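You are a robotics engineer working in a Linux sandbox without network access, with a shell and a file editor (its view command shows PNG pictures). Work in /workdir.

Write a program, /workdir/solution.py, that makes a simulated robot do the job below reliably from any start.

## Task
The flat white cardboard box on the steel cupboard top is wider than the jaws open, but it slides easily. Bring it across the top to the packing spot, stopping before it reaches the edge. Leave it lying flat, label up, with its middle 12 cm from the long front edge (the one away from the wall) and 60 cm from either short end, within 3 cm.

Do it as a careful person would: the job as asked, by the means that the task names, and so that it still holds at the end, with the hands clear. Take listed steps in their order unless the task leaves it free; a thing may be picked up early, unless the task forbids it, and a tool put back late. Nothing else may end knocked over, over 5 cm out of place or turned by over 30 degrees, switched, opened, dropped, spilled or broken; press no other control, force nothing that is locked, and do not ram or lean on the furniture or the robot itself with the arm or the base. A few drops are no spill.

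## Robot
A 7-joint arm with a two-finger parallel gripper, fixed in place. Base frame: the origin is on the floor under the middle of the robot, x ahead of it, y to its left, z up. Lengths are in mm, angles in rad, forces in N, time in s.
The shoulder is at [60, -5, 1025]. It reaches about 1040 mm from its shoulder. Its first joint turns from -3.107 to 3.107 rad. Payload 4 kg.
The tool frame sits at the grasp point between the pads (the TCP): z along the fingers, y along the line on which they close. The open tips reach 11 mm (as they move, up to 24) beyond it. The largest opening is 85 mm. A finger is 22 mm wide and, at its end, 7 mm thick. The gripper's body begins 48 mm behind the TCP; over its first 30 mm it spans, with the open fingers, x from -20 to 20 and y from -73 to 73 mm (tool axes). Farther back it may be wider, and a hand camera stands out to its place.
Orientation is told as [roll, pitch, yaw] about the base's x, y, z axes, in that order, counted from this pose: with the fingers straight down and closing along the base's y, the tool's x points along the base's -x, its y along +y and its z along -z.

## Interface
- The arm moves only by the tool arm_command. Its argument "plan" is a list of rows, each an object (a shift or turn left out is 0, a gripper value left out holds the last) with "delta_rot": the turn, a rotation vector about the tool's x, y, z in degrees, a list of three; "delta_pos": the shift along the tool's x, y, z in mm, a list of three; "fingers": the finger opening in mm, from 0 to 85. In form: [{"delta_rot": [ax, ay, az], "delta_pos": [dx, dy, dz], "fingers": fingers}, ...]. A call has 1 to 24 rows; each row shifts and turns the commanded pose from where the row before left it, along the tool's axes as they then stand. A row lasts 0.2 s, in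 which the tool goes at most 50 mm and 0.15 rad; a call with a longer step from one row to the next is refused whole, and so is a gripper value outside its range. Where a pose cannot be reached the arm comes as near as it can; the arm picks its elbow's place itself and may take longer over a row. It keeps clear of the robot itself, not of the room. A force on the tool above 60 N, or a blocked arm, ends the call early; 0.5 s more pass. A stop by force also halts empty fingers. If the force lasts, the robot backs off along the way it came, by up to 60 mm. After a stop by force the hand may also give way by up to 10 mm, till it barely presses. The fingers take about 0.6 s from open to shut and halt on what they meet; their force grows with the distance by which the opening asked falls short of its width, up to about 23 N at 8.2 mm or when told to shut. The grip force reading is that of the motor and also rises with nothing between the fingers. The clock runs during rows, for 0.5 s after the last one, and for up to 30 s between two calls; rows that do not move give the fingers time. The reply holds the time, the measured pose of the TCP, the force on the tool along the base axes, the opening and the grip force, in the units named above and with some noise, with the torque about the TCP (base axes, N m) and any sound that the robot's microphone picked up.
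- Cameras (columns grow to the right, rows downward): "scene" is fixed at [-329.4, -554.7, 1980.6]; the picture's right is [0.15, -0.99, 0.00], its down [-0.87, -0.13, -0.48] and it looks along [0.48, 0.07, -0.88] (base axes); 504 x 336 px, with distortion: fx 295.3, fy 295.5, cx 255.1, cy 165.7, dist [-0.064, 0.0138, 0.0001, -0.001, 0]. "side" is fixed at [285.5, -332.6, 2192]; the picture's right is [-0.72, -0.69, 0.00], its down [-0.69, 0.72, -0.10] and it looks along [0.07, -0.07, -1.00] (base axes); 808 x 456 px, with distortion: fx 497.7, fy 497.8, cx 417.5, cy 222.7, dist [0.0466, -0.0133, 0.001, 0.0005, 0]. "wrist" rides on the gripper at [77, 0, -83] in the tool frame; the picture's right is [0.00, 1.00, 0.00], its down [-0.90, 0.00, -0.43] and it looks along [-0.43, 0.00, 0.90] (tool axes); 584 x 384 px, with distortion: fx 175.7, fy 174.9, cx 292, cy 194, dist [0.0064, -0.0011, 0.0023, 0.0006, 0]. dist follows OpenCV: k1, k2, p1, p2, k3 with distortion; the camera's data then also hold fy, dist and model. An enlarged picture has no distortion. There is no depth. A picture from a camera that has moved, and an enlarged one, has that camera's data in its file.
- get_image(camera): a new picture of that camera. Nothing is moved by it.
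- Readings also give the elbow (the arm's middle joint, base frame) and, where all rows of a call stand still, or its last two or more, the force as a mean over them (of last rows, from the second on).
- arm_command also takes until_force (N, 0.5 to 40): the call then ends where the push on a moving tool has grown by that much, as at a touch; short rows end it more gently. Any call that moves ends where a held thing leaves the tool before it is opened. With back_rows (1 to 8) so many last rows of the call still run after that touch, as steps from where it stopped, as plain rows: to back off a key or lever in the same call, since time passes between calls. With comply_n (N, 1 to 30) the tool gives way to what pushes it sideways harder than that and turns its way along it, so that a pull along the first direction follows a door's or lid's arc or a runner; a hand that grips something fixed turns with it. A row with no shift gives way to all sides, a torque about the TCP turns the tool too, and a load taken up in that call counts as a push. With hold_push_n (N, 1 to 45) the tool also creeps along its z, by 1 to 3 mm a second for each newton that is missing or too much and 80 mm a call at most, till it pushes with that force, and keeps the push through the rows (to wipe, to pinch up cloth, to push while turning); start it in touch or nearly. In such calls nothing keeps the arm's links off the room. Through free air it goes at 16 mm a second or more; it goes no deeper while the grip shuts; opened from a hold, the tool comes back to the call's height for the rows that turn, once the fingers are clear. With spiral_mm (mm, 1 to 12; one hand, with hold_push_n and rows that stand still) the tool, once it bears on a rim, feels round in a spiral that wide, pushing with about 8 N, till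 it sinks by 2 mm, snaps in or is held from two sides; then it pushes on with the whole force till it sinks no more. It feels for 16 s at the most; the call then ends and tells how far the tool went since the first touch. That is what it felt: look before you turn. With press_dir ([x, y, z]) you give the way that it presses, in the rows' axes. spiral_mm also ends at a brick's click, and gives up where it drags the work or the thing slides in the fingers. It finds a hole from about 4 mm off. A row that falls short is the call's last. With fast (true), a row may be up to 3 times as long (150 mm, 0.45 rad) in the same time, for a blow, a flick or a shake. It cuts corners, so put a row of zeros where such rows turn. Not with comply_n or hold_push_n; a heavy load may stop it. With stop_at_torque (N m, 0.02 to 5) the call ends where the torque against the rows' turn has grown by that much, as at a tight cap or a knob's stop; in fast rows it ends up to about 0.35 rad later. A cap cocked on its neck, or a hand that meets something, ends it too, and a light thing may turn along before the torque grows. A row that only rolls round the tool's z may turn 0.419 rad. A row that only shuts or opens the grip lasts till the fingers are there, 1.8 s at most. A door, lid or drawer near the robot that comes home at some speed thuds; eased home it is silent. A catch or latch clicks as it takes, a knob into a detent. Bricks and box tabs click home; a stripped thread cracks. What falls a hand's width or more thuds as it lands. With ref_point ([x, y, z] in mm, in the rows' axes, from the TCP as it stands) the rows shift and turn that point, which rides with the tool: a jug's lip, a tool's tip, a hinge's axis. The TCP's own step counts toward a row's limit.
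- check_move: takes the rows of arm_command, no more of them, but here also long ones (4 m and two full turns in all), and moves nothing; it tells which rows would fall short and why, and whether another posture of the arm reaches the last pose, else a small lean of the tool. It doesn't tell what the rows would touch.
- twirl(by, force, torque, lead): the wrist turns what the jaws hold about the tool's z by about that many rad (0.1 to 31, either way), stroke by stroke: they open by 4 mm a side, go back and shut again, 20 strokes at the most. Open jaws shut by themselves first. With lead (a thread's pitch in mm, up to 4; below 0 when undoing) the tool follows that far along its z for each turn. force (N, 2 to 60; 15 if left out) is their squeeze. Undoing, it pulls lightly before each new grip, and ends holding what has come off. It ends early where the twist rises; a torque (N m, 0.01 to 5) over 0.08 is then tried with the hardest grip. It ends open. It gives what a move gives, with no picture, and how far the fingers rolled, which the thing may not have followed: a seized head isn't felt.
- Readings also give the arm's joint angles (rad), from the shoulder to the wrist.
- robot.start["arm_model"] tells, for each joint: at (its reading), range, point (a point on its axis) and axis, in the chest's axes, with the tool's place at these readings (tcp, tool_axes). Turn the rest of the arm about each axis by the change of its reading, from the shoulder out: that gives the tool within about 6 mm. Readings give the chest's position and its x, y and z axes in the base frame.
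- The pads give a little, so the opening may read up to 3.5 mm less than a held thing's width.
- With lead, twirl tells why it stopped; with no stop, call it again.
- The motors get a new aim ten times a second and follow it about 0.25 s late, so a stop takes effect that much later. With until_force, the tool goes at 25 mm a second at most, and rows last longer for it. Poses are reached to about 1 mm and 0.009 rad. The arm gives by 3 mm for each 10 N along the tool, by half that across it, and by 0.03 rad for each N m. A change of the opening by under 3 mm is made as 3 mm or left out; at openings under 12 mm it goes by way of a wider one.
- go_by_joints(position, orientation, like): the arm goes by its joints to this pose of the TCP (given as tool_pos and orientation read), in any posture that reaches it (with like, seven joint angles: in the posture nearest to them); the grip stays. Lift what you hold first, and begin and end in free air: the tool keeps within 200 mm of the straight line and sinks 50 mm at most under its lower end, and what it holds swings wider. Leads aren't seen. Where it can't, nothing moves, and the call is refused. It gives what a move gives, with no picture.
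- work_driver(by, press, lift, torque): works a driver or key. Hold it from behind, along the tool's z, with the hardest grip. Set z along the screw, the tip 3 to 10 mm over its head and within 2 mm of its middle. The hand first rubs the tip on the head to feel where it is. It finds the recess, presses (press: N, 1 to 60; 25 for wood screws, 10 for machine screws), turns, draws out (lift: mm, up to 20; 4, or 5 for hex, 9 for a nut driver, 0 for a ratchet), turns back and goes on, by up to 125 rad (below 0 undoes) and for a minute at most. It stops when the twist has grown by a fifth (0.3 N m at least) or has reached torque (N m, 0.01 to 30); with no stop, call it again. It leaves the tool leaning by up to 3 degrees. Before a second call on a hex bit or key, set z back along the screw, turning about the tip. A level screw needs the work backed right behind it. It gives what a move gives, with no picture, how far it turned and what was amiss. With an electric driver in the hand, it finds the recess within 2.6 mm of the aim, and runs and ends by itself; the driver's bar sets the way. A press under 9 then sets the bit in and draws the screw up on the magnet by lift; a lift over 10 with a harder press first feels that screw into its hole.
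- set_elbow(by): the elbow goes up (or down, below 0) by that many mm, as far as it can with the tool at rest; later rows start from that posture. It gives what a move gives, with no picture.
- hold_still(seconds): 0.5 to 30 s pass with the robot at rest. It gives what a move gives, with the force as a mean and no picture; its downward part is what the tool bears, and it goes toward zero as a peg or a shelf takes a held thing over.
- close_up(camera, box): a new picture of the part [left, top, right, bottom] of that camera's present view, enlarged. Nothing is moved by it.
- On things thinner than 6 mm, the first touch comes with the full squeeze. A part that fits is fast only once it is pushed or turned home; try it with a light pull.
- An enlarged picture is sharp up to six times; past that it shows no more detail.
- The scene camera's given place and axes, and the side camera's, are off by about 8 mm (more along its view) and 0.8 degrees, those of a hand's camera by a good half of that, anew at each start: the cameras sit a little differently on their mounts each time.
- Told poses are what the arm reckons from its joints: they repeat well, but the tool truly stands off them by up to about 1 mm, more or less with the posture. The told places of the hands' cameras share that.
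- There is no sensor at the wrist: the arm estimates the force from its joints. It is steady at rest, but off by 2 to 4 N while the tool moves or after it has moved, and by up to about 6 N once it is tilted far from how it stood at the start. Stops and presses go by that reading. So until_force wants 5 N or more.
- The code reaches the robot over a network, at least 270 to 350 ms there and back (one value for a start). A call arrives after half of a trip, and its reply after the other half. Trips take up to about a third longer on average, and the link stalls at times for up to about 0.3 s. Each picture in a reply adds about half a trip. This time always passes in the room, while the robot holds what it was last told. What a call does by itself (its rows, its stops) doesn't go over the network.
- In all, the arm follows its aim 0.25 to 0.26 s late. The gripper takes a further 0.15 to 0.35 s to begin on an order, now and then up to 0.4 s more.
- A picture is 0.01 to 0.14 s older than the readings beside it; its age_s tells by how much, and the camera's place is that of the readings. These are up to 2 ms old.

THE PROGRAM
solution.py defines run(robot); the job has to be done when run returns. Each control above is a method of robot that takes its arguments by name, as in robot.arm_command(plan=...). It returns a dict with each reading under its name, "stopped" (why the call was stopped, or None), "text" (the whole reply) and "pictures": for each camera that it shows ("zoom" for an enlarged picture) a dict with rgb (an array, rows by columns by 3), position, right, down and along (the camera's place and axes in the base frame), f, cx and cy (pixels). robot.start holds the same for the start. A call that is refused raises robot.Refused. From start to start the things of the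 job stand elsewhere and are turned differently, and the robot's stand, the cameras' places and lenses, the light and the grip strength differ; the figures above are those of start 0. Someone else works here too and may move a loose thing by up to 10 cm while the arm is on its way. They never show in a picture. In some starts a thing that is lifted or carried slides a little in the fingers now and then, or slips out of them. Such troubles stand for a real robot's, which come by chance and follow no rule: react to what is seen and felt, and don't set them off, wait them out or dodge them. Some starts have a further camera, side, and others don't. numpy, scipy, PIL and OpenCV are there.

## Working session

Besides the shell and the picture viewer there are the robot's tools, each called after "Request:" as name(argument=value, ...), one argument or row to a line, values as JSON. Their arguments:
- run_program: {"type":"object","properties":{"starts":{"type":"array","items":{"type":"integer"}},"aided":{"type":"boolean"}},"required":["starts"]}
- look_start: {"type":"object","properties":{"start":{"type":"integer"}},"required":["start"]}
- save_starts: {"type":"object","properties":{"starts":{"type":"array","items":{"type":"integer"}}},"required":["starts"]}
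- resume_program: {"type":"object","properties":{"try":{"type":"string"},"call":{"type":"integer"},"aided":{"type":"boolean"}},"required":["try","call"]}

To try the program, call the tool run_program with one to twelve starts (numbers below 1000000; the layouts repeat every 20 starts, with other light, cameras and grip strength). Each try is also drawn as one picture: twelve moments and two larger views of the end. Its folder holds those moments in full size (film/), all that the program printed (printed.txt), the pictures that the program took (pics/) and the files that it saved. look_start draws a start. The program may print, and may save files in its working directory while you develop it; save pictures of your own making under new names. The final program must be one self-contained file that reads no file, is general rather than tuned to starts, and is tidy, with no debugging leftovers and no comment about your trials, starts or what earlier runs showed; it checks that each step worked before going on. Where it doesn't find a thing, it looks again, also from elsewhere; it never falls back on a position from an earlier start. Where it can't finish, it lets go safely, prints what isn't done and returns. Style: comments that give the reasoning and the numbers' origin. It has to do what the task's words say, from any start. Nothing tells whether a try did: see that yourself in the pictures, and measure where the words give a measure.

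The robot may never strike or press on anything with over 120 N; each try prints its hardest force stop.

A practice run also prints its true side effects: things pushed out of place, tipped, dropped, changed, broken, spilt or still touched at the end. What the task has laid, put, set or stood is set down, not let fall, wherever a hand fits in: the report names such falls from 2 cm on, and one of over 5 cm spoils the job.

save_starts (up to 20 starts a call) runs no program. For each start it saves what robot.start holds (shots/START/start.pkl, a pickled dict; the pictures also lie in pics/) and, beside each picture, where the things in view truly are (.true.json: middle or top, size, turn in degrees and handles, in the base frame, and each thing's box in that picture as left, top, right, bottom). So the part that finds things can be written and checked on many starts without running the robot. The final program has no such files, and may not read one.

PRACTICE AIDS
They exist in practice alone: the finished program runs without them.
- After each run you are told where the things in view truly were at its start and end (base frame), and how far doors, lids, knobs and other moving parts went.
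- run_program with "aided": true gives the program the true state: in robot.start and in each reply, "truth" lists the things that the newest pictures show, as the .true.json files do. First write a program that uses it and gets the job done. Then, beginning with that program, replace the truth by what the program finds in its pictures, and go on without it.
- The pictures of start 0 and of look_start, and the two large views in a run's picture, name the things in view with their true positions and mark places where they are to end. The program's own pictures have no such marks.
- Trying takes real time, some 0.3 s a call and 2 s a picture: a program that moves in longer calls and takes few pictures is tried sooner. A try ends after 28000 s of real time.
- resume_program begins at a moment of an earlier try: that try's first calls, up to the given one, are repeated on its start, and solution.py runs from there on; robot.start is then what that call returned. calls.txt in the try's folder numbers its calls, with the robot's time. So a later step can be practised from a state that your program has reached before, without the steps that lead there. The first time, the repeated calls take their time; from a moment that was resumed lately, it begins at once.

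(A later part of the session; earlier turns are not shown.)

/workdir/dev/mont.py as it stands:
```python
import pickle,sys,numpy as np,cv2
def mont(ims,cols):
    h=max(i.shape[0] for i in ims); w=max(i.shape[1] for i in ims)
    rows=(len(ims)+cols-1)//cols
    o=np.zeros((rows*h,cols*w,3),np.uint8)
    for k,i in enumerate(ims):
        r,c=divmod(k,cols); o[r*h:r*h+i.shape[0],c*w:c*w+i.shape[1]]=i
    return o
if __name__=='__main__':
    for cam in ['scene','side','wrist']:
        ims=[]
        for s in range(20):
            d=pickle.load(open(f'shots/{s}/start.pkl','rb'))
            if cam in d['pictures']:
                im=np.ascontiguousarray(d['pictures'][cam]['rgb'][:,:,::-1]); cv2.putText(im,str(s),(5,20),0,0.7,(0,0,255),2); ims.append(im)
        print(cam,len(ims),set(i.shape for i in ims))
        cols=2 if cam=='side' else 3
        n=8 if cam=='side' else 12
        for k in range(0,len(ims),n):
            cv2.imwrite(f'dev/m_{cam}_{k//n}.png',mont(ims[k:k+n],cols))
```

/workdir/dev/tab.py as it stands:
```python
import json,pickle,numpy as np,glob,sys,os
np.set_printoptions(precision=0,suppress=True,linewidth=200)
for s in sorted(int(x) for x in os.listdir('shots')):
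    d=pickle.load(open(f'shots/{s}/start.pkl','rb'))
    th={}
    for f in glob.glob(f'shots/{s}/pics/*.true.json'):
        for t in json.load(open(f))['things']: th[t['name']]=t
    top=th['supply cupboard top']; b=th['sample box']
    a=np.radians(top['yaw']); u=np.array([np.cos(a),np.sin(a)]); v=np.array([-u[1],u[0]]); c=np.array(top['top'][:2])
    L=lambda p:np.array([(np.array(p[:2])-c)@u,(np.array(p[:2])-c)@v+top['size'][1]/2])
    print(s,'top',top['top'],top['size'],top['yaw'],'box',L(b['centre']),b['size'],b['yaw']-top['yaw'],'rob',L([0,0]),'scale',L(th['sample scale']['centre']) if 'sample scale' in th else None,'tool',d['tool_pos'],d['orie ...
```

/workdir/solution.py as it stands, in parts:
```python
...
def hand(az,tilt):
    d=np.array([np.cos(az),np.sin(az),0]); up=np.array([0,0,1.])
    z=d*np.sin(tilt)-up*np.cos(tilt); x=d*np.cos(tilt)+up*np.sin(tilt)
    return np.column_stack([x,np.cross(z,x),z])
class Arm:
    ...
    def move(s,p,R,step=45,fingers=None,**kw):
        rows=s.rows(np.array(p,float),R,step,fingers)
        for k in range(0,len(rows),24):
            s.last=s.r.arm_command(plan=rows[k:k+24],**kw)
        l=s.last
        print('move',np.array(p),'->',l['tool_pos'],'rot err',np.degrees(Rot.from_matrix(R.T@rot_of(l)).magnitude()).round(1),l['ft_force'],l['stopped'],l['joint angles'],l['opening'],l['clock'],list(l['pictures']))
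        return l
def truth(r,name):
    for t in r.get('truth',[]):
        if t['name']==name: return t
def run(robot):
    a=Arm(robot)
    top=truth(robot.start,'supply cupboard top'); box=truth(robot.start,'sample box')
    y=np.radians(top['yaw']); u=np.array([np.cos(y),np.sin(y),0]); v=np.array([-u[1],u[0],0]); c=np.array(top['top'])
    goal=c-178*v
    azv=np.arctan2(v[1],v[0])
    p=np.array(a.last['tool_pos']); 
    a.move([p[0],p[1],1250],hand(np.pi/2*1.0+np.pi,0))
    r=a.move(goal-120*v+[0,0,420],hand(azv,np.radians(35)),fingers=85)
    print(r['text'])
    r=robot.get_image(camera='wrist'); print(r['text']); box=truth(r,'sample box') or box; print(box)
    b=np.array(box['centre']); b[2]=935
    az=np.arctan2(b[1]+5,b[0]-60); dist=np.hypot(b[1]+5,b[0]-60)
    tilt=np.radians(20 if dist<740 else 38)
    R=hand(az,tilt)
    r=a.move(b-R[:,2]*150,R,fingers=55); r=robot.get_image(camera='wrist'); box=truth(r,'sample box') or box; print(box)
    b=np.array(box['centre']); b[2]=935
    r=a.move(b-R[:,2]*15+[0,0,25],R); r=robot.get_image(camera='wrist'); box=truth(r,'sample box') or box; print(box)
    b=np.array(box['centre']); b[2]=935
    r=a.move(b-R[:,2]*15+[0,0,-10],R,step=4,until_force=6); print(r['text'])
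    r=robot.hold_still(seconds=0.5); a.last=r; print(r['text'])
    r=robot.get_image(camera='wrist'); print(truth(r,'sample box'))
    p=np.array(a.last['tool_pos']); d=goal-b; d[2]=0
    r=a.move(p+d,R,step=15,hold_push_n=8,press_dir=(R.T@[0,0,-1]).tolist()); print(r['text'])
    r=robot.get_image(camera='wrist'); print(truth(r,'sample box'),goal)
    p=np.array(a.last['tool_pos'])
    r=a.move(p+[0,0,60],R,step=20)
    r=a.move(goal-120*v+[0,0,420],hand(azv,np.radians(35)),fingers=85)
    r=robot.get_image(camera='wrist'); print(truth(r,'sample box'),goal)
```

View /workdir/dev/m.png

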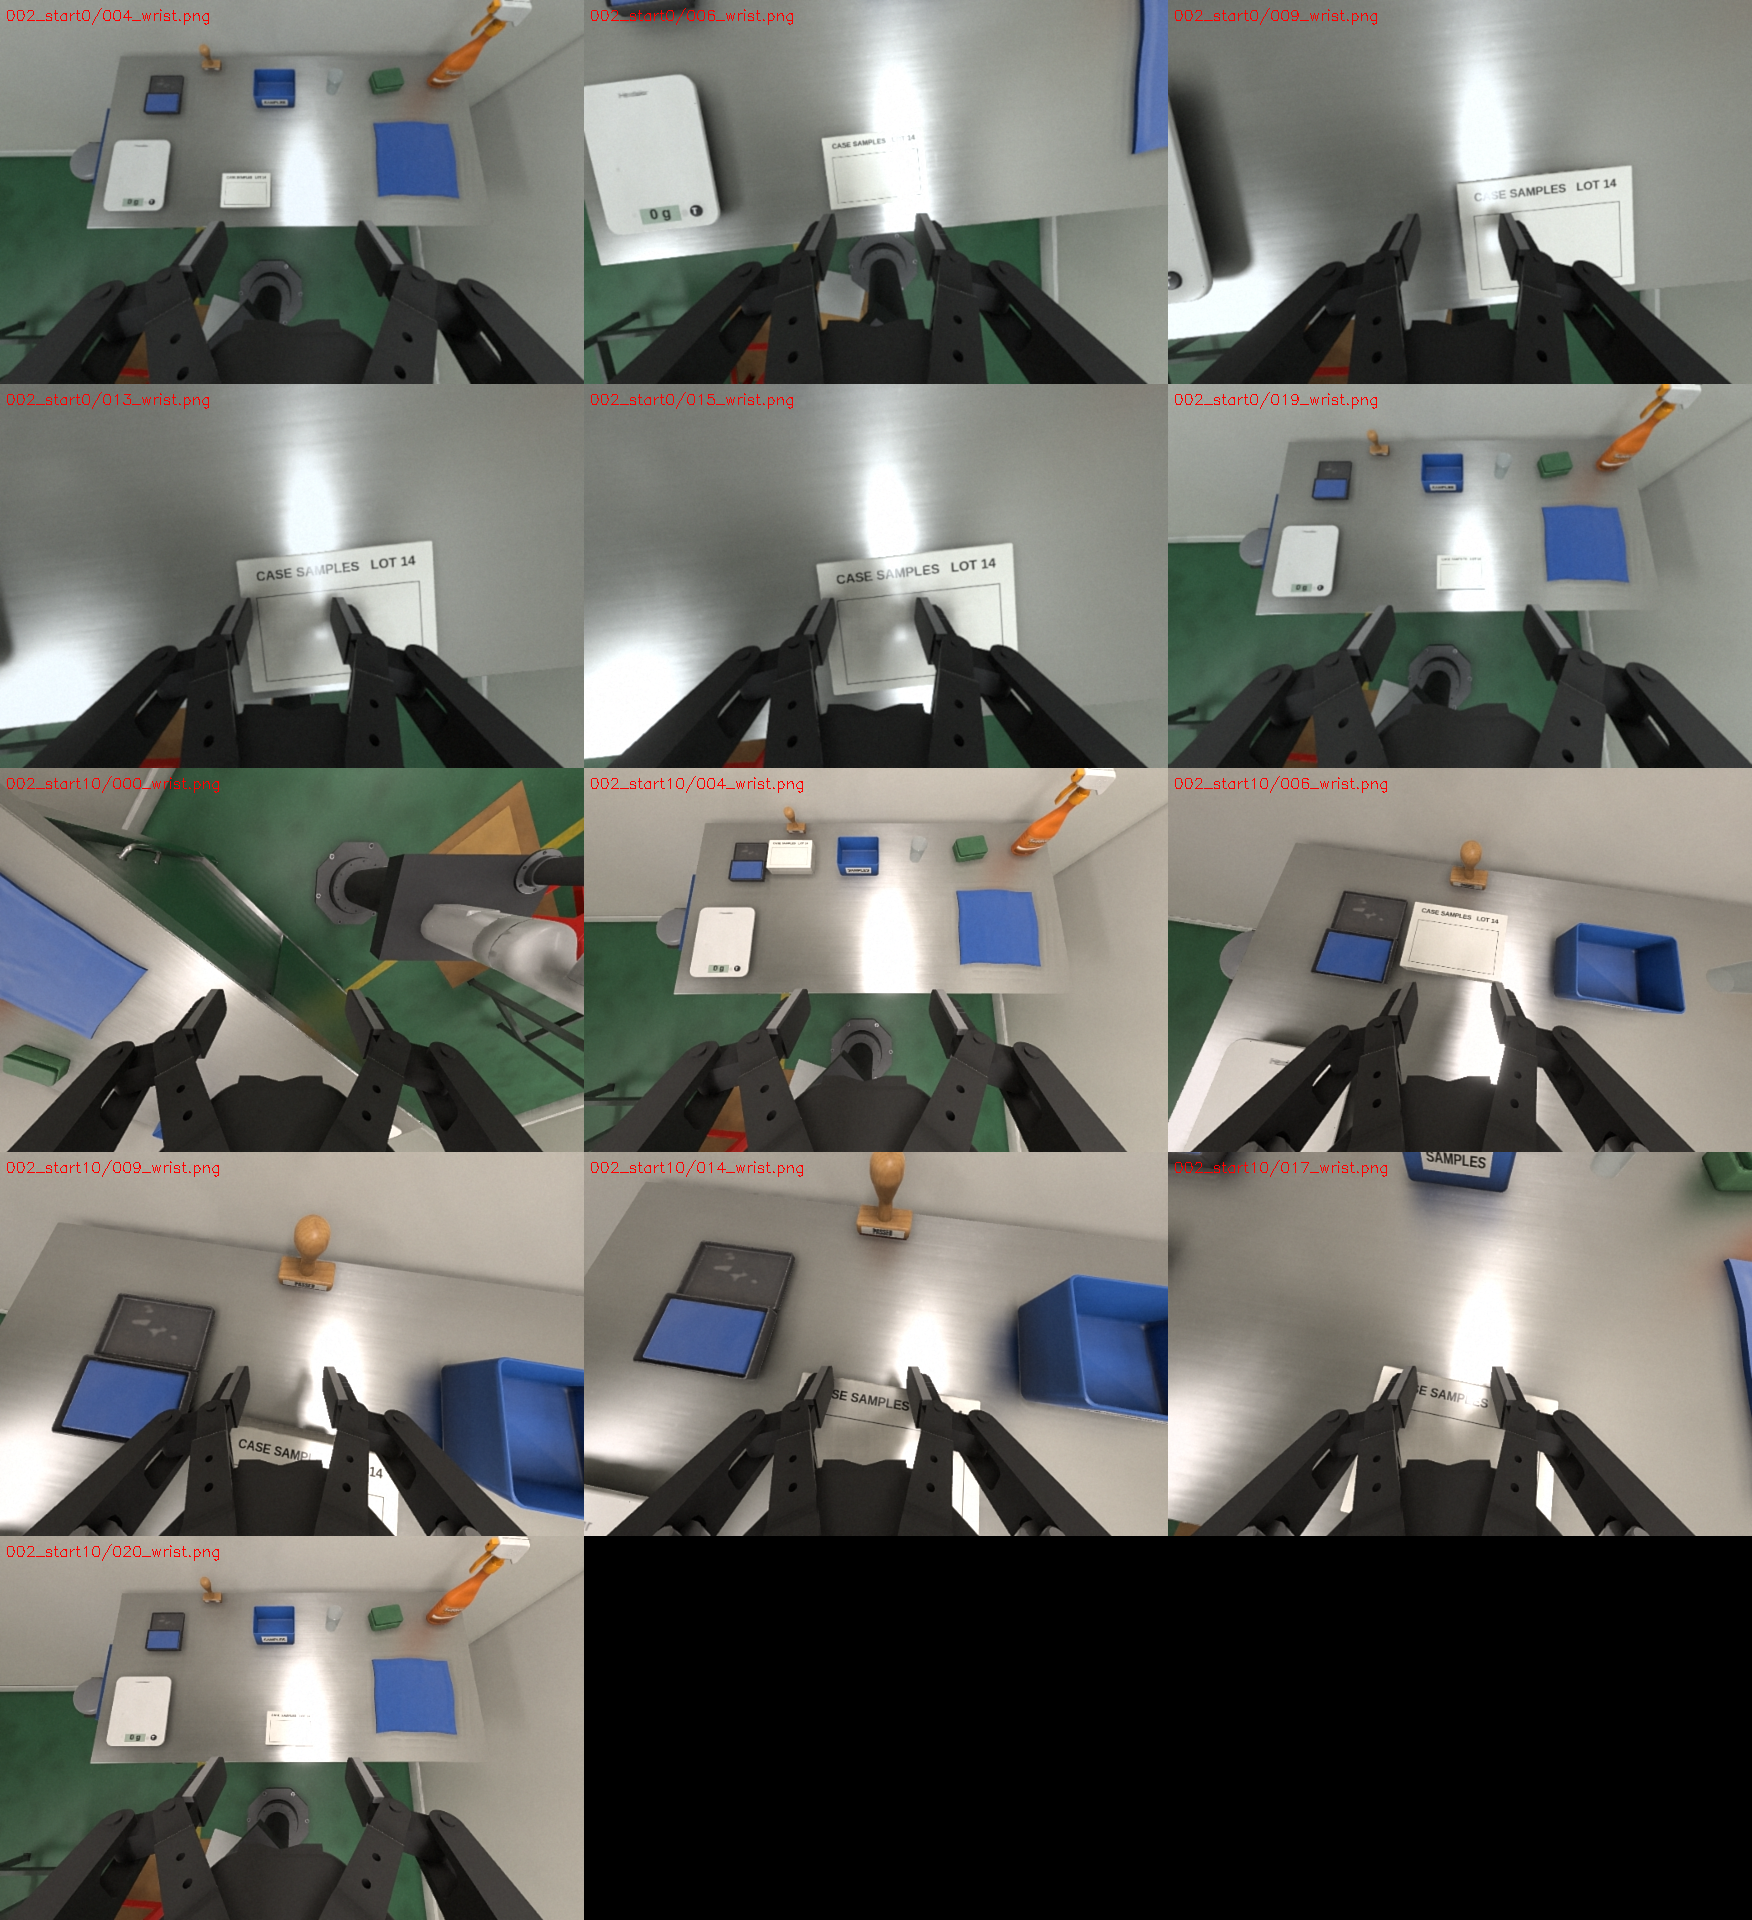

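```bash
cd /workdir; python3 - <<'E'
s=open('solution.py').read()
s=s[:s.index('def run(robot)')]
s=s.replace("print('move'","if l['stopped'] or np.linalg.norm(np.array(p)-l['tool_pos'])>5: print('move'")
s+='''
import pickle
def run(robot):
    a=Arm(robot); data=[]
    top=truth(robot.start,'supply cupboard top'); st={'box':truth(robot.start,'sample box')}
    def shot(tag,cam='wrist'):
        r=robot.get_image(camera=cam); st['box']=truth(r,'sample box') or st['box']
        data.append(dict(tag=tag,cam=cam,pic=r['pictures'][cam],top=top,box=truth(r,'sample box'),r={k:v for k,v in a.last.items() if k not in('pictures','truth')}))
        b=np.array(st['box']['centre']); b[2]=935
        if cam=='wrist': print(tag,b,st['box']['yaw'],a.last['joint angles'],a.last['elbow'])
        return b
    y=np.radians(top['yaw']); u=np.array([np.cos(y),np.sin(y),0]); v=np.array([-u[1],u[0],0]); c=np.array(top['top'])
    goal=c-178*v
    azv=np.arctan2(v[1],v[0])
    p=np.array(a.last['tool_pos']); 
    a.move([p[0],p[1],1250],hand(np.pi/2*1.0+np.pi,0))
    def survey(tag):
        for s in (250,-250):
            a.move(goal-140*v+s*u+[0,0,400],hand(azv,np.radians(35)),fingers=85); b=shot(tag+str(s))
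        return b
    b=survey('survey')
    for it in range(3):
        az=np.arctan2(b[1]+5,b[0]-60); dist=np.hypot(b[1]+5,b[0]-60)
        tilt=np.radians(20 if dist<740 else 38)
        R=hand(az,tilt)
        a.move(b-R[:,2]*150+[0,0,30],R,fingers=55); b=shot('high')
        a.move(b-R[:,2]*20+[0,0,30],R); b2=shot('low'); shot('low','scene')
        if np.linalg.norm(b2-b)<8: break
        a.move(b-R[:,2]*150+[0,0,30],R); b=shot('high')
    p=np.array(a.last['tool_pos'])
    r=a.move(p+[0,0,-45],R,step=5,until_force=6)
    b=shot('touch')
    p=np.array(a.last['tool_pos']); d=goal-b; d[2]=0
    r=a.move(p+d,R,step=15,hold_push_n=8,press_dir=(R.T@[0,0,-1]).tolist()); print(r['ft_force'],r['tool_pos'])
    b=shot('dragged'); print('err',b-goal)
    p=np.array(a.last['tool_pos'])
    r=a.move(p+[0,0,60],R,step=20)
    survey('final'); shot('final','scene')
    pickle.dump(data,open('data.pkl','wb'))
'''
open('solution.py','w').write(s)
E
cp solution.py dev/collect.py
```

```text
(no output)
```

Request:
run_program(
  starts=[1,3,5,7,11,12,14,18,19,30],
  aided=true,
)

```text
start 1: the program ran to its end; ended at 41 s after 27 calls; force stops 0; side effects: none; picture: runs/003_start1/film.png
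truly, at the start (base frame, mm): sample box middle [360.0, -645.0, 917.0], turned -135.0 degrees; supply cupboard top top [374.0, -656.0, 900.0], turned -135.0 degrees; sample scale tare button middle [504.0, -214.0, 919.0], slid to -0.0 (shut 0.0, open 2.0); sample scale middle [604.0, -236.0, 909.0], turned -135.0 degrees
truly, at the end (base frame, mm): sample box middle [251.0, -534.0, 917.0], turned -135.0 degrees; supply cupboard top top [374.0, -656.0, 900.0], turned -135.0 degrees; sample scale tare button middle [504.0, -214.0, 919.0], slid to -0.0 (shut 0.0, open 2.0)
truly, parts that move: sample scale tare button slides from 0 (shut) to 2 (open) mm: -0 at the start, -0 to -0 on the way, -0 at the end
move [ -27.6 -607.9 1300. ] -> [-14.8, -593.9, 1299.8] rot err 2.0 [-0.9, 1.9, -1.2] None [-1.955, 0.742, 0.314, 0.037, -0.906, 2.023, 0.796] 85.1 7.1 []
survey250 [ 360. -645.  935.] -135.0 [-1.955, 0.742, 0.314, 0.037, -0.906, 2.023, 0.796] [-51.9, -262.2, 1333.8]
survey-250 [ 360. -645.  935.] -135.0 [-1.192, -0.25, -0.271, 1.412, -0.136, 1.356, 0.106] [16.1, 96.0, 1432.1]
high [ 360. -645.  935.] -135.0 [-1.203, 0.621, -0.14, 0.86, 0.084, 1.318, -0.033] [143.1, -230.3, 1367.0]
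low [ 306. -700.  935.] -135.0 [-1.182, 0.763, -0.106, 0.99, 0.096, 1.045, -0.052] [165.0, -270.9, 1329.2]
high [ 306. -700.  935.] -135.0 [-1.203, 0.614, -0.145, 0.876, 0.096, 1.304, -0.038] [142.1, -227.1, 1369.0]
high [ 306. -700.  935.] -135.0 [-1.271, 0.721, -0.106, 0.674, 0.082, 1.401, -0.024] [137.1, -266.0, 1341.0]
low [ 306. -700.  935.] -135.0 [-1.265, 0.853, -0.087, 0.798, 0.079, 1.143, -0.03] [150.2, -304.0, 1301.9]
move [ 304.1 -694.   942.1] -> [303.0, -693.7, 958.1] rot err 0.4 [-0.5, 1.1, 0.6] stopped in row 8: the force on the tool changed by as much as was asked; the commanded pose now lies on the row's line, as far along as the tool got [-1.267, 0.86, -0.082, 0.878, 0.077, 1.052, -0.037] 55.1 27.1 []
touch [ 306. -700.  935.] -135.0 [-1.267, 0.86, -0.082, 0.878, 0.077, 1.052, -0.037] [150.1, -306.1, 1300.0]
[-1.1, -1.2, 8.2] [247.0, -525.3, 957.7]
dragged [ 251. -535.  935.] -135.0 [-1.286, 0.44, -0.082, 1.662, 0.065, 0.684, -0.056] [105.1, -173.0, 1406.1]
err [ 2.9 -4.9 35. ]
move [ 247.  -525.3 1017.7] -> [246.3, -524.7, 1011.1] rot err 1.0 [-1.0, 0.6, -0.5] None [-1.285, 0.396, -0.079, 1.531, 0.049, 0.883, -0.04] 55.1 32.5 []
move [ -27.6 -607.9 1300. ] -> [-17.6, -605.7, 1288.4] rot err 0.9 [-0.6, 2.3, -1.3] None [-1.974, 0.775, -0.204, 0.042, -0.414, 1.986, 0.815] 85.1 35.8 []
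final250 [ 251. -534.  935.] -135.0 [-1.974, 0.775, -0.204, 0.042, -0.414, 1.986, 0.815] [-60.1, -268.0, 1327.1]
final-250 [ 251. -534.  935.] -135.0 [-1.85, -0.33, -0.593, 1.405, -0.429, 1.438, 0.374] [92.0, 136.1, 1421.9]

start 3: the program ran to its end; ended at 32 s after 20 calls; force stops 0; side effects: none; picture: runs/003_start3/film.png
truly, at the start (base frame, mm): sample box middle [504.0, -522.0, 917.0], turned -135.0 degrees; supply cupboard top top [515.0, -656.0, 900.0], turned -135.0 degrees
truly, at the end (base frame, mm): sample box middle [397.0, -531.0, 917.0], turned -133.0 degrees; supply cupboard top top [515.0, -656.0, 900.0], turned -135.0 degrees; sample scale tare button middle [646.0, -214.0, 919.0], slid to -0.0 (shut 0.0, open 2.0)
truly, parts that move: sample scale tare button slides from 0 (shut) to 2 (open) mm: -0 at the start, -0 to -0 on the way, -0 at the end
survey250 [ 504. -522.  935.] -135.0 [-1.731, 0.579, -0.045, 0.391, -0.45, 1.759, 0.737] [18.2, -227.0, 1377.1]
survey-250 [ 504. -522.  935.] -135.0 [-0.853, 0.058, -0.471, 1.178, 0.267, 1.344, -0.384] [69.2, -20.0, 1445.1]
high [ 504. -522.  935.] -135.0 [-1.045, 0.56, -0.358, 0.997, 0.223, 1.265, -0.115] [165.9, -195.1, 1381.9]
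low [ 504. -522.  935.] -135.0 [-1.038, 0.717, -0.349, 1.114, 0.284, 1.002, -0.161] [195.0, -239.9, 1343.1]
move [ 499.8 -516.   938.9] -> [499.7, -516.9, 957.4] rot err 0.3 [0.8, -0.1, 1.5] stopped in row 8: the force on the tool changed by as much as was asked; the commanded pose now lies on the row's line, as far along as the tool got [-1.031, 0.733, -0.328, 1.171, 0.293, 0.923, -0.182] 55.2 18.5 []
touch [ 504. -522.  935.] -135.0 [-1.031, 0.733, -0.328, 1.171, 0.293, 0.923, -0.182] [199.0, -243.1, 1339.1]
[4.3, -1.0, 7.0] [387.5, -525.9, 957.1]
dragged [ 397. -531.  935.] -133.0 [-1.271, 0.607, -0.374, 1.419, 0.223, 0.803, 0.007] [125.1, -228.9, 1372.0]
err [ 7.9 -0.9 35. ]
move [ 387.5 -525.9 1017.1] -> [385.4, -525.6, 1010.0] rot err 0.6 [1.2, 0.5, -0.4] None [-1.262, 0.565, -0.375, 1.304, 0.199, 0.97, 0.028] 55.2 24.0 []
final250 [ 397. -531.  935.] -133.0 [-1.829, 0.606, -0.489, 0.386, -0.108, 1.724, 0.658] [-6.0, -228.0, 1372.1]
final-250 [ 397. -531.  935.] -133.0 [-1.248, 0.096, -0.937, 1.154, 0.339, 1.379, -0.424] [63.9, -35.9, 1444.0]

start 5: the program ran to its end; ended at 31 s after 20 calls; force stops 0; side effects: none; picture: runs/003_start5/film.png
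truly, at the start (base frame, mm): sample box middle [487.0, -315.0, 917.0], turned -135.0 degrees; supply cupboard top top [480.0, -621.0, 900.0], turned -135.0 degrees
truly, at the end (base frame, mm): sample box middle [360.0, -488.0, 917.0], turned -135.0 degrees; supply cupboard top top [480.0, -621.0, 900.0], turned -135.0 degrees; sample scale tare button middle [610.0, -179.0, 919.0], slid to -0.0 (shut 0.0, open 2.0)
truly, parts that move: sample scale tare button slides from 0 (shut) to 2 (open) mm: -0 at the start, -0 to -0 on the way, -0 at the end; left supply cupboard sliding door slides from 0 (shut) to 440 (open) mm: 0 at the start, 0 to 0 on the way, 0 at the end
survey250 [ 487. -315.  935.] -135.0 [-1.735, 0.452, 0.19, 0.621, -0.63, 1.73, 0.89] [23.9, -181.0, 1403.0]
survey-250 [ 487. -315.  935.] -135.0 [-1.082, -0.079, -0.613, 1.281, 0.141, 1.34, -0.321] [37.2, 29.0, 1444.1]
high [ 487. -315.  935.] -135.0 [-1.133, 0.192, -0.607, 1.546, 0.159, 1.091, -0.119] [86.9, -71.9, 1438.0]
low [ 487. -315.  935.] -135.0 [-1.014, 0.391, -0.515, 1.703, 0.304, 0.763, -0.246] [138.0, -137.0, 1415.0]
move [ 481.2 -311.2  938.4] -> [481.5, -311.2, 958.0] rot err 0.1 [1.5, 1.6, -1.0] stopped in row 8: the force on the tool changed by as much as was asked; the commanded pose now lies on the row's line, as far along as the tool got [-0.988, 0.419, -0.483, 1.749, 0.33, 0.689, -0.274] 55.1 17.4 []
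touch [ 487. -315.  935.] -135.0 [-0.988, 0.419, -0.483, 1.749, 0.33, 0.689, -0.274] [147.7, -144.1, 1409.9]
[1.6, 2.6, 7.4] [349.8, -491.5, 957.6]
dragged [ 360. -488.  935.] -135.0 [-1.484, 0.555, -0.553, 1.559, 0.197, 0.775, 0.3] [73.0, -219.0, 1384.2]
err [ 5.9  7.1 35. ]
move [ 349.8 -491.5 1017.6] -> [348.5, -490.5, 1012.4] rot err 0.4 [1.2, 0.8, -1.4] None [-1.484, 0.503, -0.564, 1.449, 0.162, 0.941, 0.318] 55.1 23.7 []
final250 [ 360. -488.  935.] -135.0 [-2.032, 0.487, -0.588, 0.628, -0.148, 1.639, 0.728] [-32.0, -170.9, 1398.1]
final-250 [ 360. -488.  935.] -135.0 [-2.098, -0.333, -1.072, 1.271, -0.393, 1.401, 0.108] [123.9, 128.0, 1420.9]

start 7: the program ran to its end; ended at 36 s after 20 calls; force stops 0; side effects: none; picture: runs/003_start7/film.png
truly, at the start (base frame, mm): sample box middle [507.0, -536.0, 917.0], turned -135.0 degrees; supply cupboard top top [480.0, -621.0, 900.0], turned -135.0 degrees; sample scale tare button middle [610.0, -179.0, 919.0], slid to -0.0 (shut 0.0, open 2.0); sample scale middle [710.0, -201.0, 909.0], turned -135.0 degrees
truly, at the end (base frame, mm): sample box middle [359.0, -498.0, 917.0], turned -135.0 degrees; supply cupboard top top [480.0, -621.0, 900.0], turned -135.0 degrees; sample scale tare button middle [610.0, -179.0, 919.0], slid to -0.0 (shut 0.0, open 2.0)
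truly, parts that move: sample scale tare button slides from 0 (shut) to 2 (open) mm: -0 at the start, -0 to -0 on the way, -0 at the end
survey250 [ 507. -536.  935.] -135.0 [-1.611, 0.475, 0.503, 0.593, -0.82, 1.796, 0.937] [45.9, -195.0, 1397.9]
survey-250 [ 507. -536.  935.] -135.0 [-0.663, -0.077, -0.25, 1.3, 0.204, 1.339, -0.368] [29.9, 16.8, 1444.0]
high [ 507. -536.  935.] -135.0 [-0.929, 0.571, -0.115, 0.948, 0.075, 1.279, -0.038] [192.0, -184.8, 1379.0]
low [ 507. -536.  935.] -135.0 [-0.923, 0.728, -0.094, 1.051, 0.075, 1.018, -0.037] [224.1, -226.2, 1339.1]
move [ 502.8 -531.9  939.3] -> [502.4, -532.3, 957.9] rot err 0.2 [0.1, 0.5, 2.2] stopped in row 8: the force on the tool changed by as much as was asked; the commanded pose now lies on the row's line, as far along as the tool got [-0.923, 0.747, -0.089, 1.101, 0.075, 0.949, -0.037] 55.2 21.2 []
touch [ 507. -536.  935.] -135.0 [-0.923, 0.747, -0.089, 1.101, 0.075, 0.949, -0.037] [228.1, -231.1, 1334.2]
[4.1, -2.7, 8.7] [351.6, -493.8, 957.6]
dragged [ 360. -498.  935.] -135.0 [-1.178, 0.48, -0.147, 1.6, 0.002, 0.712, 0.192] [129.1, -180.9, 1398.0]
err [ 5.9 -2.9 35. ]
move [ 351.6 -493.8 1017.6] -> [349.5, -491.6, 1010.8] rot err 0.4 [-0.5, 0.2, -1.3] None [-1.175, 0.429, -0.141, 1.489, -0.007, 0.89, 0.192] 55.2 26.7 []
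final250 [ 359. -498.  935.] -135.0 [-1.841, 0.456, -0.096, 0.62, -0.454, 1.686, 0.834] [5.0, -176.2, 1403.0]
final-250 [ 359. -498.  935.] -135.0 [-1.396, -0.094, -0.864, 1.271, 0.086, 1.344, -0.267] [45.0, 42.9, 1443.1]

start 11: the program ran to its end; ended at 41 s after 27 calls; force stops 0; side effects: none; picture: runs/003_start11/film.png
truly, at the start (base frame, mm): sample box middle [590.0, -383.0, 917.0], turned -135.0 degrees; supply cupboard top top [444.0, -585.0, 900.0], turned -135.0 degrees; sample scale tare button middle [575.0, -143.0, 919.0], slid to -0.0 (shut 0.0, open 2.0); sample scale middle [675.0, -165.0, 909.0], turned -135.0 degrees
truly, at the end (base frame, mm): sample box middle [322.0, -459.0, 917.0], turned -135.0 degrees; supply cupboard top top [444.0, -585.0, 900.0], turned -135.0 degrees; sample scale tare button middle [575.0, -143.0, 919.0], slid to -0.0 (shut 0.0, open 2.0)
truly, parts that move: sample scale tare button slides from 0 (shut) to 2 (open) mm: -0 at the start, -0 to -0 on the way, -0 at the end
survey250 [ 590. -383.  935.] -135.0 [-1.663, 0.387, 0.503, 0.74, -0.798, 1.794, 1.047] [39.0, -161.0, 1413.0]
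survey-250 [ 590. -383.  935.] -135.0 [-1.1, -0.211, -0.559, 1.374, 0.049, 1.36, -0.267] [13.0, 78.0, 1436.1]
high [ 590. -383.  935.] -135.0 [-0.944, 0.517, -0.588, 1.115, 0.347, 1.246, -0.208] [175.0, -169.0, 1392.9]
low [ 517. -390.  935.] -135.0 [-0.911, 0.672, -0.532, 1.258, 0.435, 0.956, -0.279] [213.8, -208.9, 1356.0]
high [ 517. -390.  935.] -135.0 [-0.939, 0.501, -0.565, 1.138, 0.332, 1.223, -0.202] [171.9, -165.0, 1394.8]
high [ 517. -390.  935.] -135.0 [-1.103, 0.377, -0.595, 1.325, 0.271, 1.161, -0.183] [123.0, -138.0, 1416.9]
low [ 517. -390.  935.] -135.0 [-1.035, 0.555, -0.532, 1.452, 0.389, 0.88, -0.278] [167.0, -192.0, 1384.1]
move [ 512.9 -385.   938.6] -> [512.2, -385.9, 957.6] rot err 0.2 [0.1, -0.6, 1.3] stopped in row 8: the force on the tool changed by as much as was asked; the commanded pose now lies on the row's line, as far along as the tool got [-1.021, 0.572, -0.501, 1.511, 0.408, 0.794, -0.309] 55.2 26.6 []
touch [ 517. -390.  935.] -135.0 [-1.021, 0.572, -0.501, 1.511, 0.408, 0.794, -0.309] [172.9, -195.1, 1380.1]
[0.2, -1.2, 7.6] [313.7, -455.4, 957.4]
dragged [ 322. -459.  935.] -135.0 [-1.595, 0.459, -0.627, 1.738, 0.218, 0.693, 0.216] [49.1, -182.9, 1404.0]
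err [ 3.9  0.1 35. ]
final250 [ 322. -459.  935.] -135.0 [-2.199, 0.443, -0.693, 0.714, -0.159, 1.651, 0.791] [-50.0, -139.1, 1407.0]
final-250 [ 322. -459.  935.] -135.0 [-2.295, -0.613, -0.703, 1.353, -0.812, 1.689, 0.464] [216.9, 188.0, 1367.1]

start 12: the program ran to its end; ended at 45 s after 27 calls; force stops 0; side effects: none; picture: runs/003_start12/film.png
truly, at the start (base frame, mm): sample box middle [481.0, -610.0, 917.0], turned -135.0 degrees; supply cupboard top top [444.0, -656.0, 900.0], turned -135.0 degrees; sample scale tare button middle [575.0, -214.0, 919.0], slid to -0.0 (shut 0.0, open 2.0); sample scale middle [675.0, -236.0, 909.0], turned -135.0 degrees
truly, at the end (base frame, mm): sample box middle [325.0, -532.0, 917.0], turned -134.0 degrees; supply cupboard top top [444.0, -656.0, 900.0], turned -135.0 degrees; sample scale tare button middle [575.0, -214.0, 919.0], slid to -0.0 (shut 0.0, open 2.0)
truly, parts that move: sample scale tare button slides from 0 (shut) to 2 (open) mm: -0 at the start, -0 to -0 on the way, -0 at the end
survey250 [ 481. -610.  935.] -135.0 [-1.826, 0.653, 0.227, 0.239, -0.745, 1.895, 0.822] [-10.0, -247.0, 1358.0]
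survey-250 [ 481. -610.  935.] -135.0 [-0.998, -0.124, -0.342, 1.333, 0.037, 1.311, -0.134] [26.2, 41.9, 1442.1]
high [ 481. -610.  935.] -135.0 [-1.047, 0.723, -0.234, 0.681, 0.183, 1.407, -0.07] [193.9, -243.0, 1340.9]
low [ 531. -554.  935.] -134.0 [-1.056, 0.866, -0.244, 0.805, 0.218, 1.141, -0.087] [212.0, -281.1, 1298.9]
high [ 531. -554.  935.] -134.0 [-1.052, 0.719, -0.241, 0.696, 0.183, 1.388, -0.073] [191.9, -242.0, 1341.9]
high [ 531. -554.  935.] -134.0 [-0.967, 0.675, -0.258, 0.777, 0.19, 1.358, -0.075] [203.9, -219.1, 1354.2]
low [ 531. -554.  935.] -134.0 [-0.977, 0.822, -0.271, 0.892, 0.229, 1.1, -0.103] [227.0, -258.1, 1312.0]
move [ 526.9 -548.8  939.3] -> [527.3, -548.9, 956.9] rot err 0.2 [-1.8, 0.6, 1.2] stopped in row 9: the force on the tool changed by as much as was asked; the commanded pose now lies on the row's line, as far along as the tool got [-0.974, 0.833, -0.255, 0.958, 0.234, 1.019, -0.115] 55.1 29.1 []
touch [ 531. -554.  935.] -134.0 [-0.974, 0.833, -0.255, 0.958, 0.234, 1.019, -0.115] [230.0, -260.0, 1308.9]
[5.0, 0.8, 8.7] [317.5, -525.2, 956.6]
dragged [ 325. -532.  935.] -134.0 [-1.395, 0.532, -0.342, 1.543, 0.113, 0.747, 0.199] [91.0, -209.9, 1387.9]
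err [ 6.9 -1.9 35. ]
move [ 317.5 -525.2 1016.6] -> [315.2, -524.8, 1009.5] rot err 0.7 [0.0, 0.1, 0.5] None [-1.384, 0.485, -0.335, 1.428, 0.096, 0.922, 0.199] 55.1 36.2 []
final250 [ 325. -532.  935.] -134.0 [-1.902, 0.7, -0.396, 0.18, -0.211, 1.883, 0.761] [-33.1, -252.0, 1347.9]
final-250 [ 325. -532.  935.] -134.0 [-1.84, -0.204, -0.918, 1.299, -0.223, 1.349, 0.075] [76.2, 89.1, 1436.0]

start 14: the program ran to its end; ended at 32 s after 20 calls; force stops 0; side effects: none; picture: runs/003_start14/film.png
truly, at the start (base frame, mm): sample box middle [401.0, -402.0, 917.0], turned -135.0 degrees; supply cupboard top top [444.0, -656.0, 900.0], turned -135.0 degrees; sample scale tare button middle [575.0, -214.0, 919.0], slid to -0.0 (shut 0.0, open 2.0)
truly, at the end (base frame, mm): sample box middle [321.0, -527.0, 917.0], turned -135.0 degrees; supply cupboard top top [444.0, -656.0, 900.0], turned -135.0 degrees; sample scale tare button middle [575.0, -214.0, 919.0], slid to -0.0 (shut 0.0, open 2.0)
truly, parts that move: sample scale tare button slides from 0 (shut) to 2 (open) mm: -0 at the start, -0 to -0 on the way, -0 at the end
survey250 [ 401. -402.  935.] -135.0 [-1.738, 0.649, 0.742, 0.297, -1.166, 1.936, 0.892] [10.1, -253.1, 1356.8]
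survey-250 [ 401. -402.  935.] -135.0 [-0.517, -0.106, 0.028, 1.314, 0.148, 1.34, -0.236] [18.9, 17.1, 1443.0]
high [ 401. -402.  935.] -135.0 [-0.674, 0.136, 0.239, 1.583, -0.058, 1.077, 0.061] [102.1, -40.8, 1440.9]
low [ 401. -402.  935.] -135.0 [-0.703, 0.332, 0.227, 1.733, -0.133, 0.742, 0.127] [161.8, -94.0, 1422.0]
move [ 396.4 -396.2  938.8] -> [396.8, -396.6, 957.3] rot err 0.2 [0.1, -0.5, 2.9] stopped in row 7: the force on the tool changed by as much as was asked; the commanded pose now lies on the row's line, as far along as the tool got [-0.71, 0.365, 0.218, 1.78, -0.148, 0.661, 0.143] 55.2 18.4 []
touch [ 401. -402.  935.] -135.0 [-0.71, 0.365, 0.218, 1.78, -0.148, 0.661, 0.143] [170.9, -103.1, 1417.1]
[-1.0, 1.8, 9.4] [313.9, -525.9, 956.7]
dragged [ 321. -527.  935.] -135.0 [-1.079, 0.503, 0.159, 1.555, -0.281, 0.77, 0.515] [151.9, -182.2, 1393.0]
err [ 2.9  3.1 35. ]
move [ 313.9 -525.9 1016.7] -> [314.3, -525.0, 1010.1] rot err 0.3 [-0.6, -1.9, -3.8] None [-1.058, 0.454, 0.185, 1.45, -0.244, 0.929, 0.468] 55.2 23.9 []
final250 [ 321. -527.  935.] -135.0 [-1.841, 0.651, 0.164, 0.258, -0.7, 1.881, 0.829] [-12.9, -245.1, 1359.0]
final-250 [ 321. -527.  935.] -135.0 [-1.049, -0.11, -0.405, 1.312, 0.049, 1.326, -0.154] [30.9, 39.1, 1442.9]

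start 18: the program ran to its end; ended at 34 s after 20 calls; force stops 0; side effects: none; picture: runs/003_start18/film.png
truly, at the start (base frame, mm): sample box middle [417.0, -490.0, 917.0], turned -135.0 degrees; supply cupboard top top [480.0, -691.0, 900.0], turned -135.0 degrees
truly, at the end (base frame, mm): sample box middle [358.0, -562.0, 917.0], turned -135.0 degrees; supply cupboard top top [480.0, -691.0, 900.0], turned -135.0 degrees; sample scale tare button middle [610.0, -249.0, 919.0], slid to -0.0 (shut 0.0, open 2.0)
truly, parts that move: sample scale tare button slides from 0 (shut) to 2 (open) mm: -0 at the start, -0 to -0 on the way, -0 at the end
move [  78.4 -642.9 1300. ] -> [66.0, -616.1, 1294.4] rot err 5.8 [-2.7, -2.9, 1.3] None [-1.782, 0.735, -0.112, 0.063, -0.37, 1.951, 0.632] 85.2 6.3 []
survey250 [ 417. -490.  935.] -135.0 [-1.782, 0.735, -0.112, 0.063, -0.37, 1.951, 0.632] [-5.0, -274.0, 1337.1]
survey-250 [ 417. -490.  935.] -135.0 [-0.97, 0.009, -0.38, 1.213, 0.117, 1.321, -0.187] [56.0, -4.0, 1445.8]
high [ 417. -490.  935.] -135.0 [-1.14, 0.346, -0.29, 1.318, 0.124, 1.143, -0.079] [114.2, -130.1, 1420.9]
low [ 417. -490.  935.] -135.0 [-1.114, 0.522, -0.269, 1.452, 0.194, 0.84, -0.141] [147.0, -188.8, 1389.9]
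move [ 412.9 -484.8  937.8] -> [412.0, -484.3, 957.5] rot err 0.1 [-2.0, -1.7, 0.6] stopped in row 7: the force on the tool changed by as much as was asked; the commanded pose now lies on the row's line, as far along as the tool got [-1.105, 0.545, -0.253, 1.499, 0.202, 0.77, -0.15] 55.2 20.1 []
touch [ 417. -490.  935.] -135.0 [-1.105, 0.545, -0.253, 1.499, 0.202, 0.77, -0.15] [151.9, -196.0, 1386.0]
[-1.9, -0.4, 6.9] [349.2, -560.4, 957.2]
dragged [ 358. -562.  935.] -135.0 [-1.293, 0.618, -0.283, 1.379, 0.152, 0.812, 0.065] [120.9, -235.0, 1369.1]
err [ 3.9  3.1 35. ]
move [ 349.2 -560.4 1017.2] -> [350.1, -559.1, 1010.9] rot err 0.5 [-0.2, -1.2, -1.1] None [-1.279, 0.579, -0.281, 1.258, 0.134, 0.984, 0.075] 55.2 24.8 []
move [  78.4 -642.9 1300. ] -> [92.0, -639.7, 1285.9] rot err 0.9 [-2.2, -1.2, 0.3] None [-1.751, 0.785, -0.393, 0.033, -0.119, 1.901, 0.675] 85.2 28.2 []
final250 [ 358. -562.  935.] -135.0 [-1.751, 0.785, -0.393, 0.033, -0.119, 1.901, 0.675] [1.0, -290.1, 1323.8]
final-250 [ 358. -562.  935.] -135.0 [-1.204, 0.028, -0.635, 1.194, 0.14, 1.332, -0.204] [57.0, -9.9, 1445.9]

start 19: the program ran to its end; ended at 33 s after 20 calls; force stops 0; side effects: none; picture: runs/003_start19/film.png
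truly, at the start (base frame, mm): sample box middle [392.0, -635.0, 917.0], turned -135.0 degrees; supply cupboard top top [409.0, -691.0, 900.0], turned -135.0 degrees; sample scale tare button middle [540.0, -249.0, 919.0], slid to -0.0 (shut 0.0, open 2.0); sample scale middle [639.0, -271.0, 909.0], turned -135.0 degrees
truly, at the end (base frame, mm): sample box middle [286.0, -567.0, 917.0], turned -135.0 degrees; supply cupboard top top [409.0, -691.0, 900.0], turned -135.0 degrees; sample scale tare button middle [540.0, -249.0, 919.0], slid to -0.0 (shut 0.0, open 2.0)
truly, parts that move: sample scale tare button slides from 0 (shut) to 2 (open) mm: -0 at the start, -0 to -0 on the way, -0 at the end
move [   7.4 -642.9 1300. ] -> [40.7, -607.6, 1293.9] rot err 6.4 [0.2, -0.8, -1.2] None [-1.819, 0.73, 0.185, 0.061, -0.67, 1.986, 0.667] 85.3 6.4 []
survey250 [ 392. -635.  935.] -135.0 [-1.819, 0.73, 0.185, 0.061, -0.67, 1.986, 0.667] [-13.8, -271.0, 1338.2]
survey-250 [ 392. -635.  935.] -135.0 [-1.056, -0.133, -0.236, 1.337, -0.047, 1.316, 0.023] [26.9, 47.1, 1442.0]
high [ 392. -635.  935.] -135.0 [-1.138, 0.637, -0.112, 0.831, 0.077, 1.335, -0.024] [159.8, -228.9, 1363.1]
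low [ 392. -635.  935.] -135.0 [-1.127, 0.777, -0.089, 0.96, 0.079, 1.054, -0.038] [181.1, -268.1, 1324.9]
move [ 389.8 -629.6  939.2] -> [389.4, -629.3, 957.7] rot err 0.3 [-0.7, -0.1, 1.5] stopped in row 8: the force on the tool changed by as much as was asked; the commanded pose now lies on the row's line, as far along as the tool got [-1.127, 0.791, -0.084, 1.019, 0.077, 0.983, -0.038] 55.1 18.6 []
touch [ 392. -635.  935.] -135.0 [-1.127, 0.791, -0.084, 1.019, 0.077, 0.983, -0.038] [183.0, -271.9, 1320.9]
[2.6, -2.5, 8.0] [282.2, -561.5, 957.3]
dragged [ 287. -568.  935.] -135.0 [-1.297, 0.541, -0.122, 1.496, 0.031, 0.752, 0.099] [113.1, -209.0, 1386.0]
err [ 3.9 -2.9 35. ]
move [ 282.2 -561.5 1017.3] -> [281.1, -560.1, 1009.5] rot err 0.8 [0.5, 0.7, -1.3] None [-1.288, 0.503, -0.113, 1.37, 0.026, 0.939, 0.099] 55.1 23.5 []
move [   7.4 -642.9 1300. ] -> [30.8, -635.4, 1273.5] rot err 1.9 [-0.4, -1.3, -1.5] None [-1.861, 0.801, -0.216, 0.033, -0.332, 1.932, 0.745] 85.3 27.1 []
final250 [ 286. -567.  935.] -135.0 [-1.861, 0.801, -0.216, 0.033, -0.332, 1.932, 0.745] [-30.9, -287.1, 1318.1]
final-250 [ 286. -567.  935.] -135.0 [-1.445, -0.136, -0.536, 1.323, -0.129, 1.326, 0.098] [45.9, 59.1, 1441.0]

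start 30: the program ran to its end; ended at 39 s after 21 calls; force stops 0; side effects: none; picture: runs/003_start30/film.png
truly, at the start (base frame, mm): sample box middle [744.0, -500.0, 917.0], turned -135.0 degrees; supply cupboard top top [444.0, -585.0, 900.0], turned -135.0 degrees
truly, at the end (base frame, mm): sample box middle [333.0, -464.0, 917.0], turned -138.0 degrees; supply cupboard top top [444.0, -585.0, 900.0], turned -135.0 degrees; sample scale tare button middle [575.0, -143.0, 919.0], slid to -0.0 (shut 0.0, open 2.0)
truly, parts that move: sample scale tare button slides from 0 (shut) to 2 (open) mm: -0 at the start, -0 to -0 on the way, -0 at the end
survey250 [ 744. -500.  935.] -135.0 [-1.894, 0.375, 0.035, 0.735, -0.565, 1.721, 0.962] [6.1, -145.1, 1416.1]
survey-250 [ 744. -500.  935.] -135.0 [-1.658, -0.319, -0.801, 1.353, -0.243, 1.398, -0.016] [65.0, 136.0, 1423.3]
high [ 744. -500.  935.] -135.0 [-0.88, 0.7, -0.546, 1.025, 0.517, 0.846, -0.272] [226.0, -211.1, 1348.9]
low [ 744. -500.  935.] -135.0 [-0.81, 0.972, -0.52, 0.806, 0.579, 0.792, -0.257] [293.9, -255.1, 1265.0]
move [ 734.3 -492.7  938.8] -> [734.1, -492.6, 956.6] rot err 0.4 [0.5, -0.4, 2.0] stopped in row 8: the force on the tool changed by as much as was asked; the commanded pose now lies on the row's line, as far along as the tool got [-0.805, 0.986, -0.487, 0.855, 0.586, 0.731, -0.291] 55.2 19.9 []
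touch [ 744. -500.  935.] -135.0 [-0.805, 0.986, -0.487, 0.855, 0.586, 0.731, -0.291] [298.1, -255.9, 1259.0]
[3.3, 0.7, 8.4] [308.6, -453.6, 956.4]
dragged [ 334. -465.  935.] -138.0 [-2.049, 0.546, -1.042, 2.021, 0.452, 0.25, 0.19] [-46.1, -185.8, 1387.1]
err [15.9 -5.9 35. ]
final250 [ 333. -464.  935.] -138.0 [-2.374, 0.585, -1.351, 0.728, 0.311, 1.648, 0.576] [-110.9, -150.0, 1378.9]
final-250 [ 333. -464.  935.] -138.0 [-2.541, 0.208, -2.468, 1.356, 0.508, 1.461, -0.623] [-17.8, -33.0, 1436.9]
```

Request:
save_starts(
  starts=[20,21,22,23,24,25,26,27,28,29,30,31,32,33,34,35,36,37,38,39],
)

```text
shots/20: start.pkl, pics/000_scene.true.json, pics/000_wrist.true.json, pics/000_side.true.json
shots/21: start.pkl, pics/000_scene.true.json, pics/000_wrist.true.json, pics/000_side.true.json
shots/22: start.pkl, pics/000_scene.true.json, pics/000_wrist.true.json, pics/000_side.true.json
shots/23: start.pkl, pics/000_scene.true.json, pics/000_wrist.true.json, pics/000_side.true.json
shots/24: start.pkl, pics/000_scene.true.json, pics/000_wrist.true.json, pics/000_side.true.json
shots/25: start.pkl, pics/000_scene.true.json, pics/000_wrist.true.json, pics/000_side.true.json
shots/26: start.pkl, pics/000_scene.true.json, pics/000_wrist.true.json, pics/000_side.true.json
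shots/27: start.pkl, pics/000_scene.true.json, pics/000_wrist.true.json, pics/000_side.true.json
shots/28: start.pkl, pics/000_scene.true.json, pics/000_wrist.true.json, pics/000_side.true.json
shots/29: start.pkl, pics/000_scene.true.json, pics/000_wrist.true.json, pics/000_side.true.json
shots/30: start.pkl, pics/000_scene.true.json, pics/000_wrist.true.json, pics/000_side.true.json
shots/31: start.pkl, pics/000_scene.true.json, pics/000_wrist.true.json, pics/000_side.true.json
shots/32: start.pkl, pics/000_scene.true.json, pics/000_wrist.true.json, pics/000_side.true.json
shots/33: start.pkl, pics/000_scene.true.json, pics/000_wrist.true.json, pics/000_side.true.json
shots/34: start.pkl, pics/000_scene.true.json, pics/000_wrist.true.json, pics/000_side.true.json
shots/35: start.pkl, pics/000_scene.true.json, pics/000_wrist.true.json, pics/000_side.true.json
shots/36: start.pkl, pics/000_scene.true.json, pics/000_wrist.true.json, pics/000_side.true.json
shots/37: start.pkl, pics/000_scene.true.json, pics/000_wrist.true.json, pics/000_side.true.json
shots/38: start.pkl, pics/000_scene.true.json, pics/000_wrist.true.json, pics/000_side.true.json
shots/39: start.pkl, pics/000_scene.true.json, pics/000_wrist.true.json, pics/000_side.true.json
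```

```bash
cd /workdir; python3 dev/tab.py | sed -n '21,40p' | cut -c1-150 | head -4; python3 dev/tab.py | grep -c side; cat > dev/rect.py <<'E'
import pickle,glob,numpy as np,cv2,sys
sys.path.insert(0,'dev')
from mont import mont
def project(cam,P):
    d=P-cam['position']; z=d@cam['along']; zz=np.maximum(z,1e-3)
    x=d@cam['right']/zz; y=d@cam['down']/zz
    k1,k2,p1,p2,k3=cam.get('dist',np.zeros(5)); r=x*x+y*y; g=1+r*(k1+r*(k2+r*k3))
    return cam['cx']+cam['f']*(x*g+2*p1*x*y+p2*(r+2*x*x)),cam['cy']+cam.get('fy',cam['f'])*(y*g+p1*(r+2*y*y)+2*p2*x*y)
if __name__=='__main__':
  ims=[]
  for f in sorted(glob.glob('runs/003_*/data.pkl'))[:6]:
    D=pickle.load(open(f,'rb'))
    for d in D:
        if d['tag'].startswith('survey'):
            top=d['top']; y=np.radians(top['yaw']); u=np.array([np.cos(y),np.sin(y),0]); v=np.array([-u[1],u[0],0]); c=np.array(top['top'])
            a,b=np.meshgrid(np.arange(-700,701,2.),np.arange(380,-381,-2.))
            px,py=project(d['pic'],c+a[...,None]*u+b[...,None]*v)
            im=cv2.remap(d['pic']['rgb'][:,:,::-1].copy(),px.astype('f'),py.astype('f'),cv2.INTER_LINEAR)
            for sx in(-1,1):
                for sy in (-1,1): cv2.drawMarker(im,(350+sx*300,190+sy*150),(0,0,255),0,10)
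            ims.append(im)
  cv2.imwrite('dev/m.png',mont(ims[:8],2))
E
python3 dev/rect.py
```

```text
20 top [444.0, -656.0, 900.0] [1190.0, 576.0] -135.0 box [-131.   99.] [140.0, 100.0, 35.0] 0.0 rob [-150. -490.] scale [-460.  154.] tool [370.0, -68
21 top [374.0, -656.0, 900.0] [1190.0, 576.0] -135.0 box [  2. 270.] [140.0, 100.0, 35.0] 0.0 rob [-199. -440.] scale None tool [75.2, -369.1, 1144.8]
22 top [409.0, -621.0, 900.0] [1190.0, 576.0] -135.0 box [-79. 155.] [140.0, 100.0, 35.0] 0.0 rob [-150. -440.] scale [-460.  154.] tool [337.6, -166.
23 top [515.0, -656.0, 900.0] [1190.0, 576.0] -135.0 box [-87. 185.] [140.0, 100.0, 35.0] 0.0 rob [-100. -540.] scale None tool [-8.2, -375.8, 1165.7]
40
```

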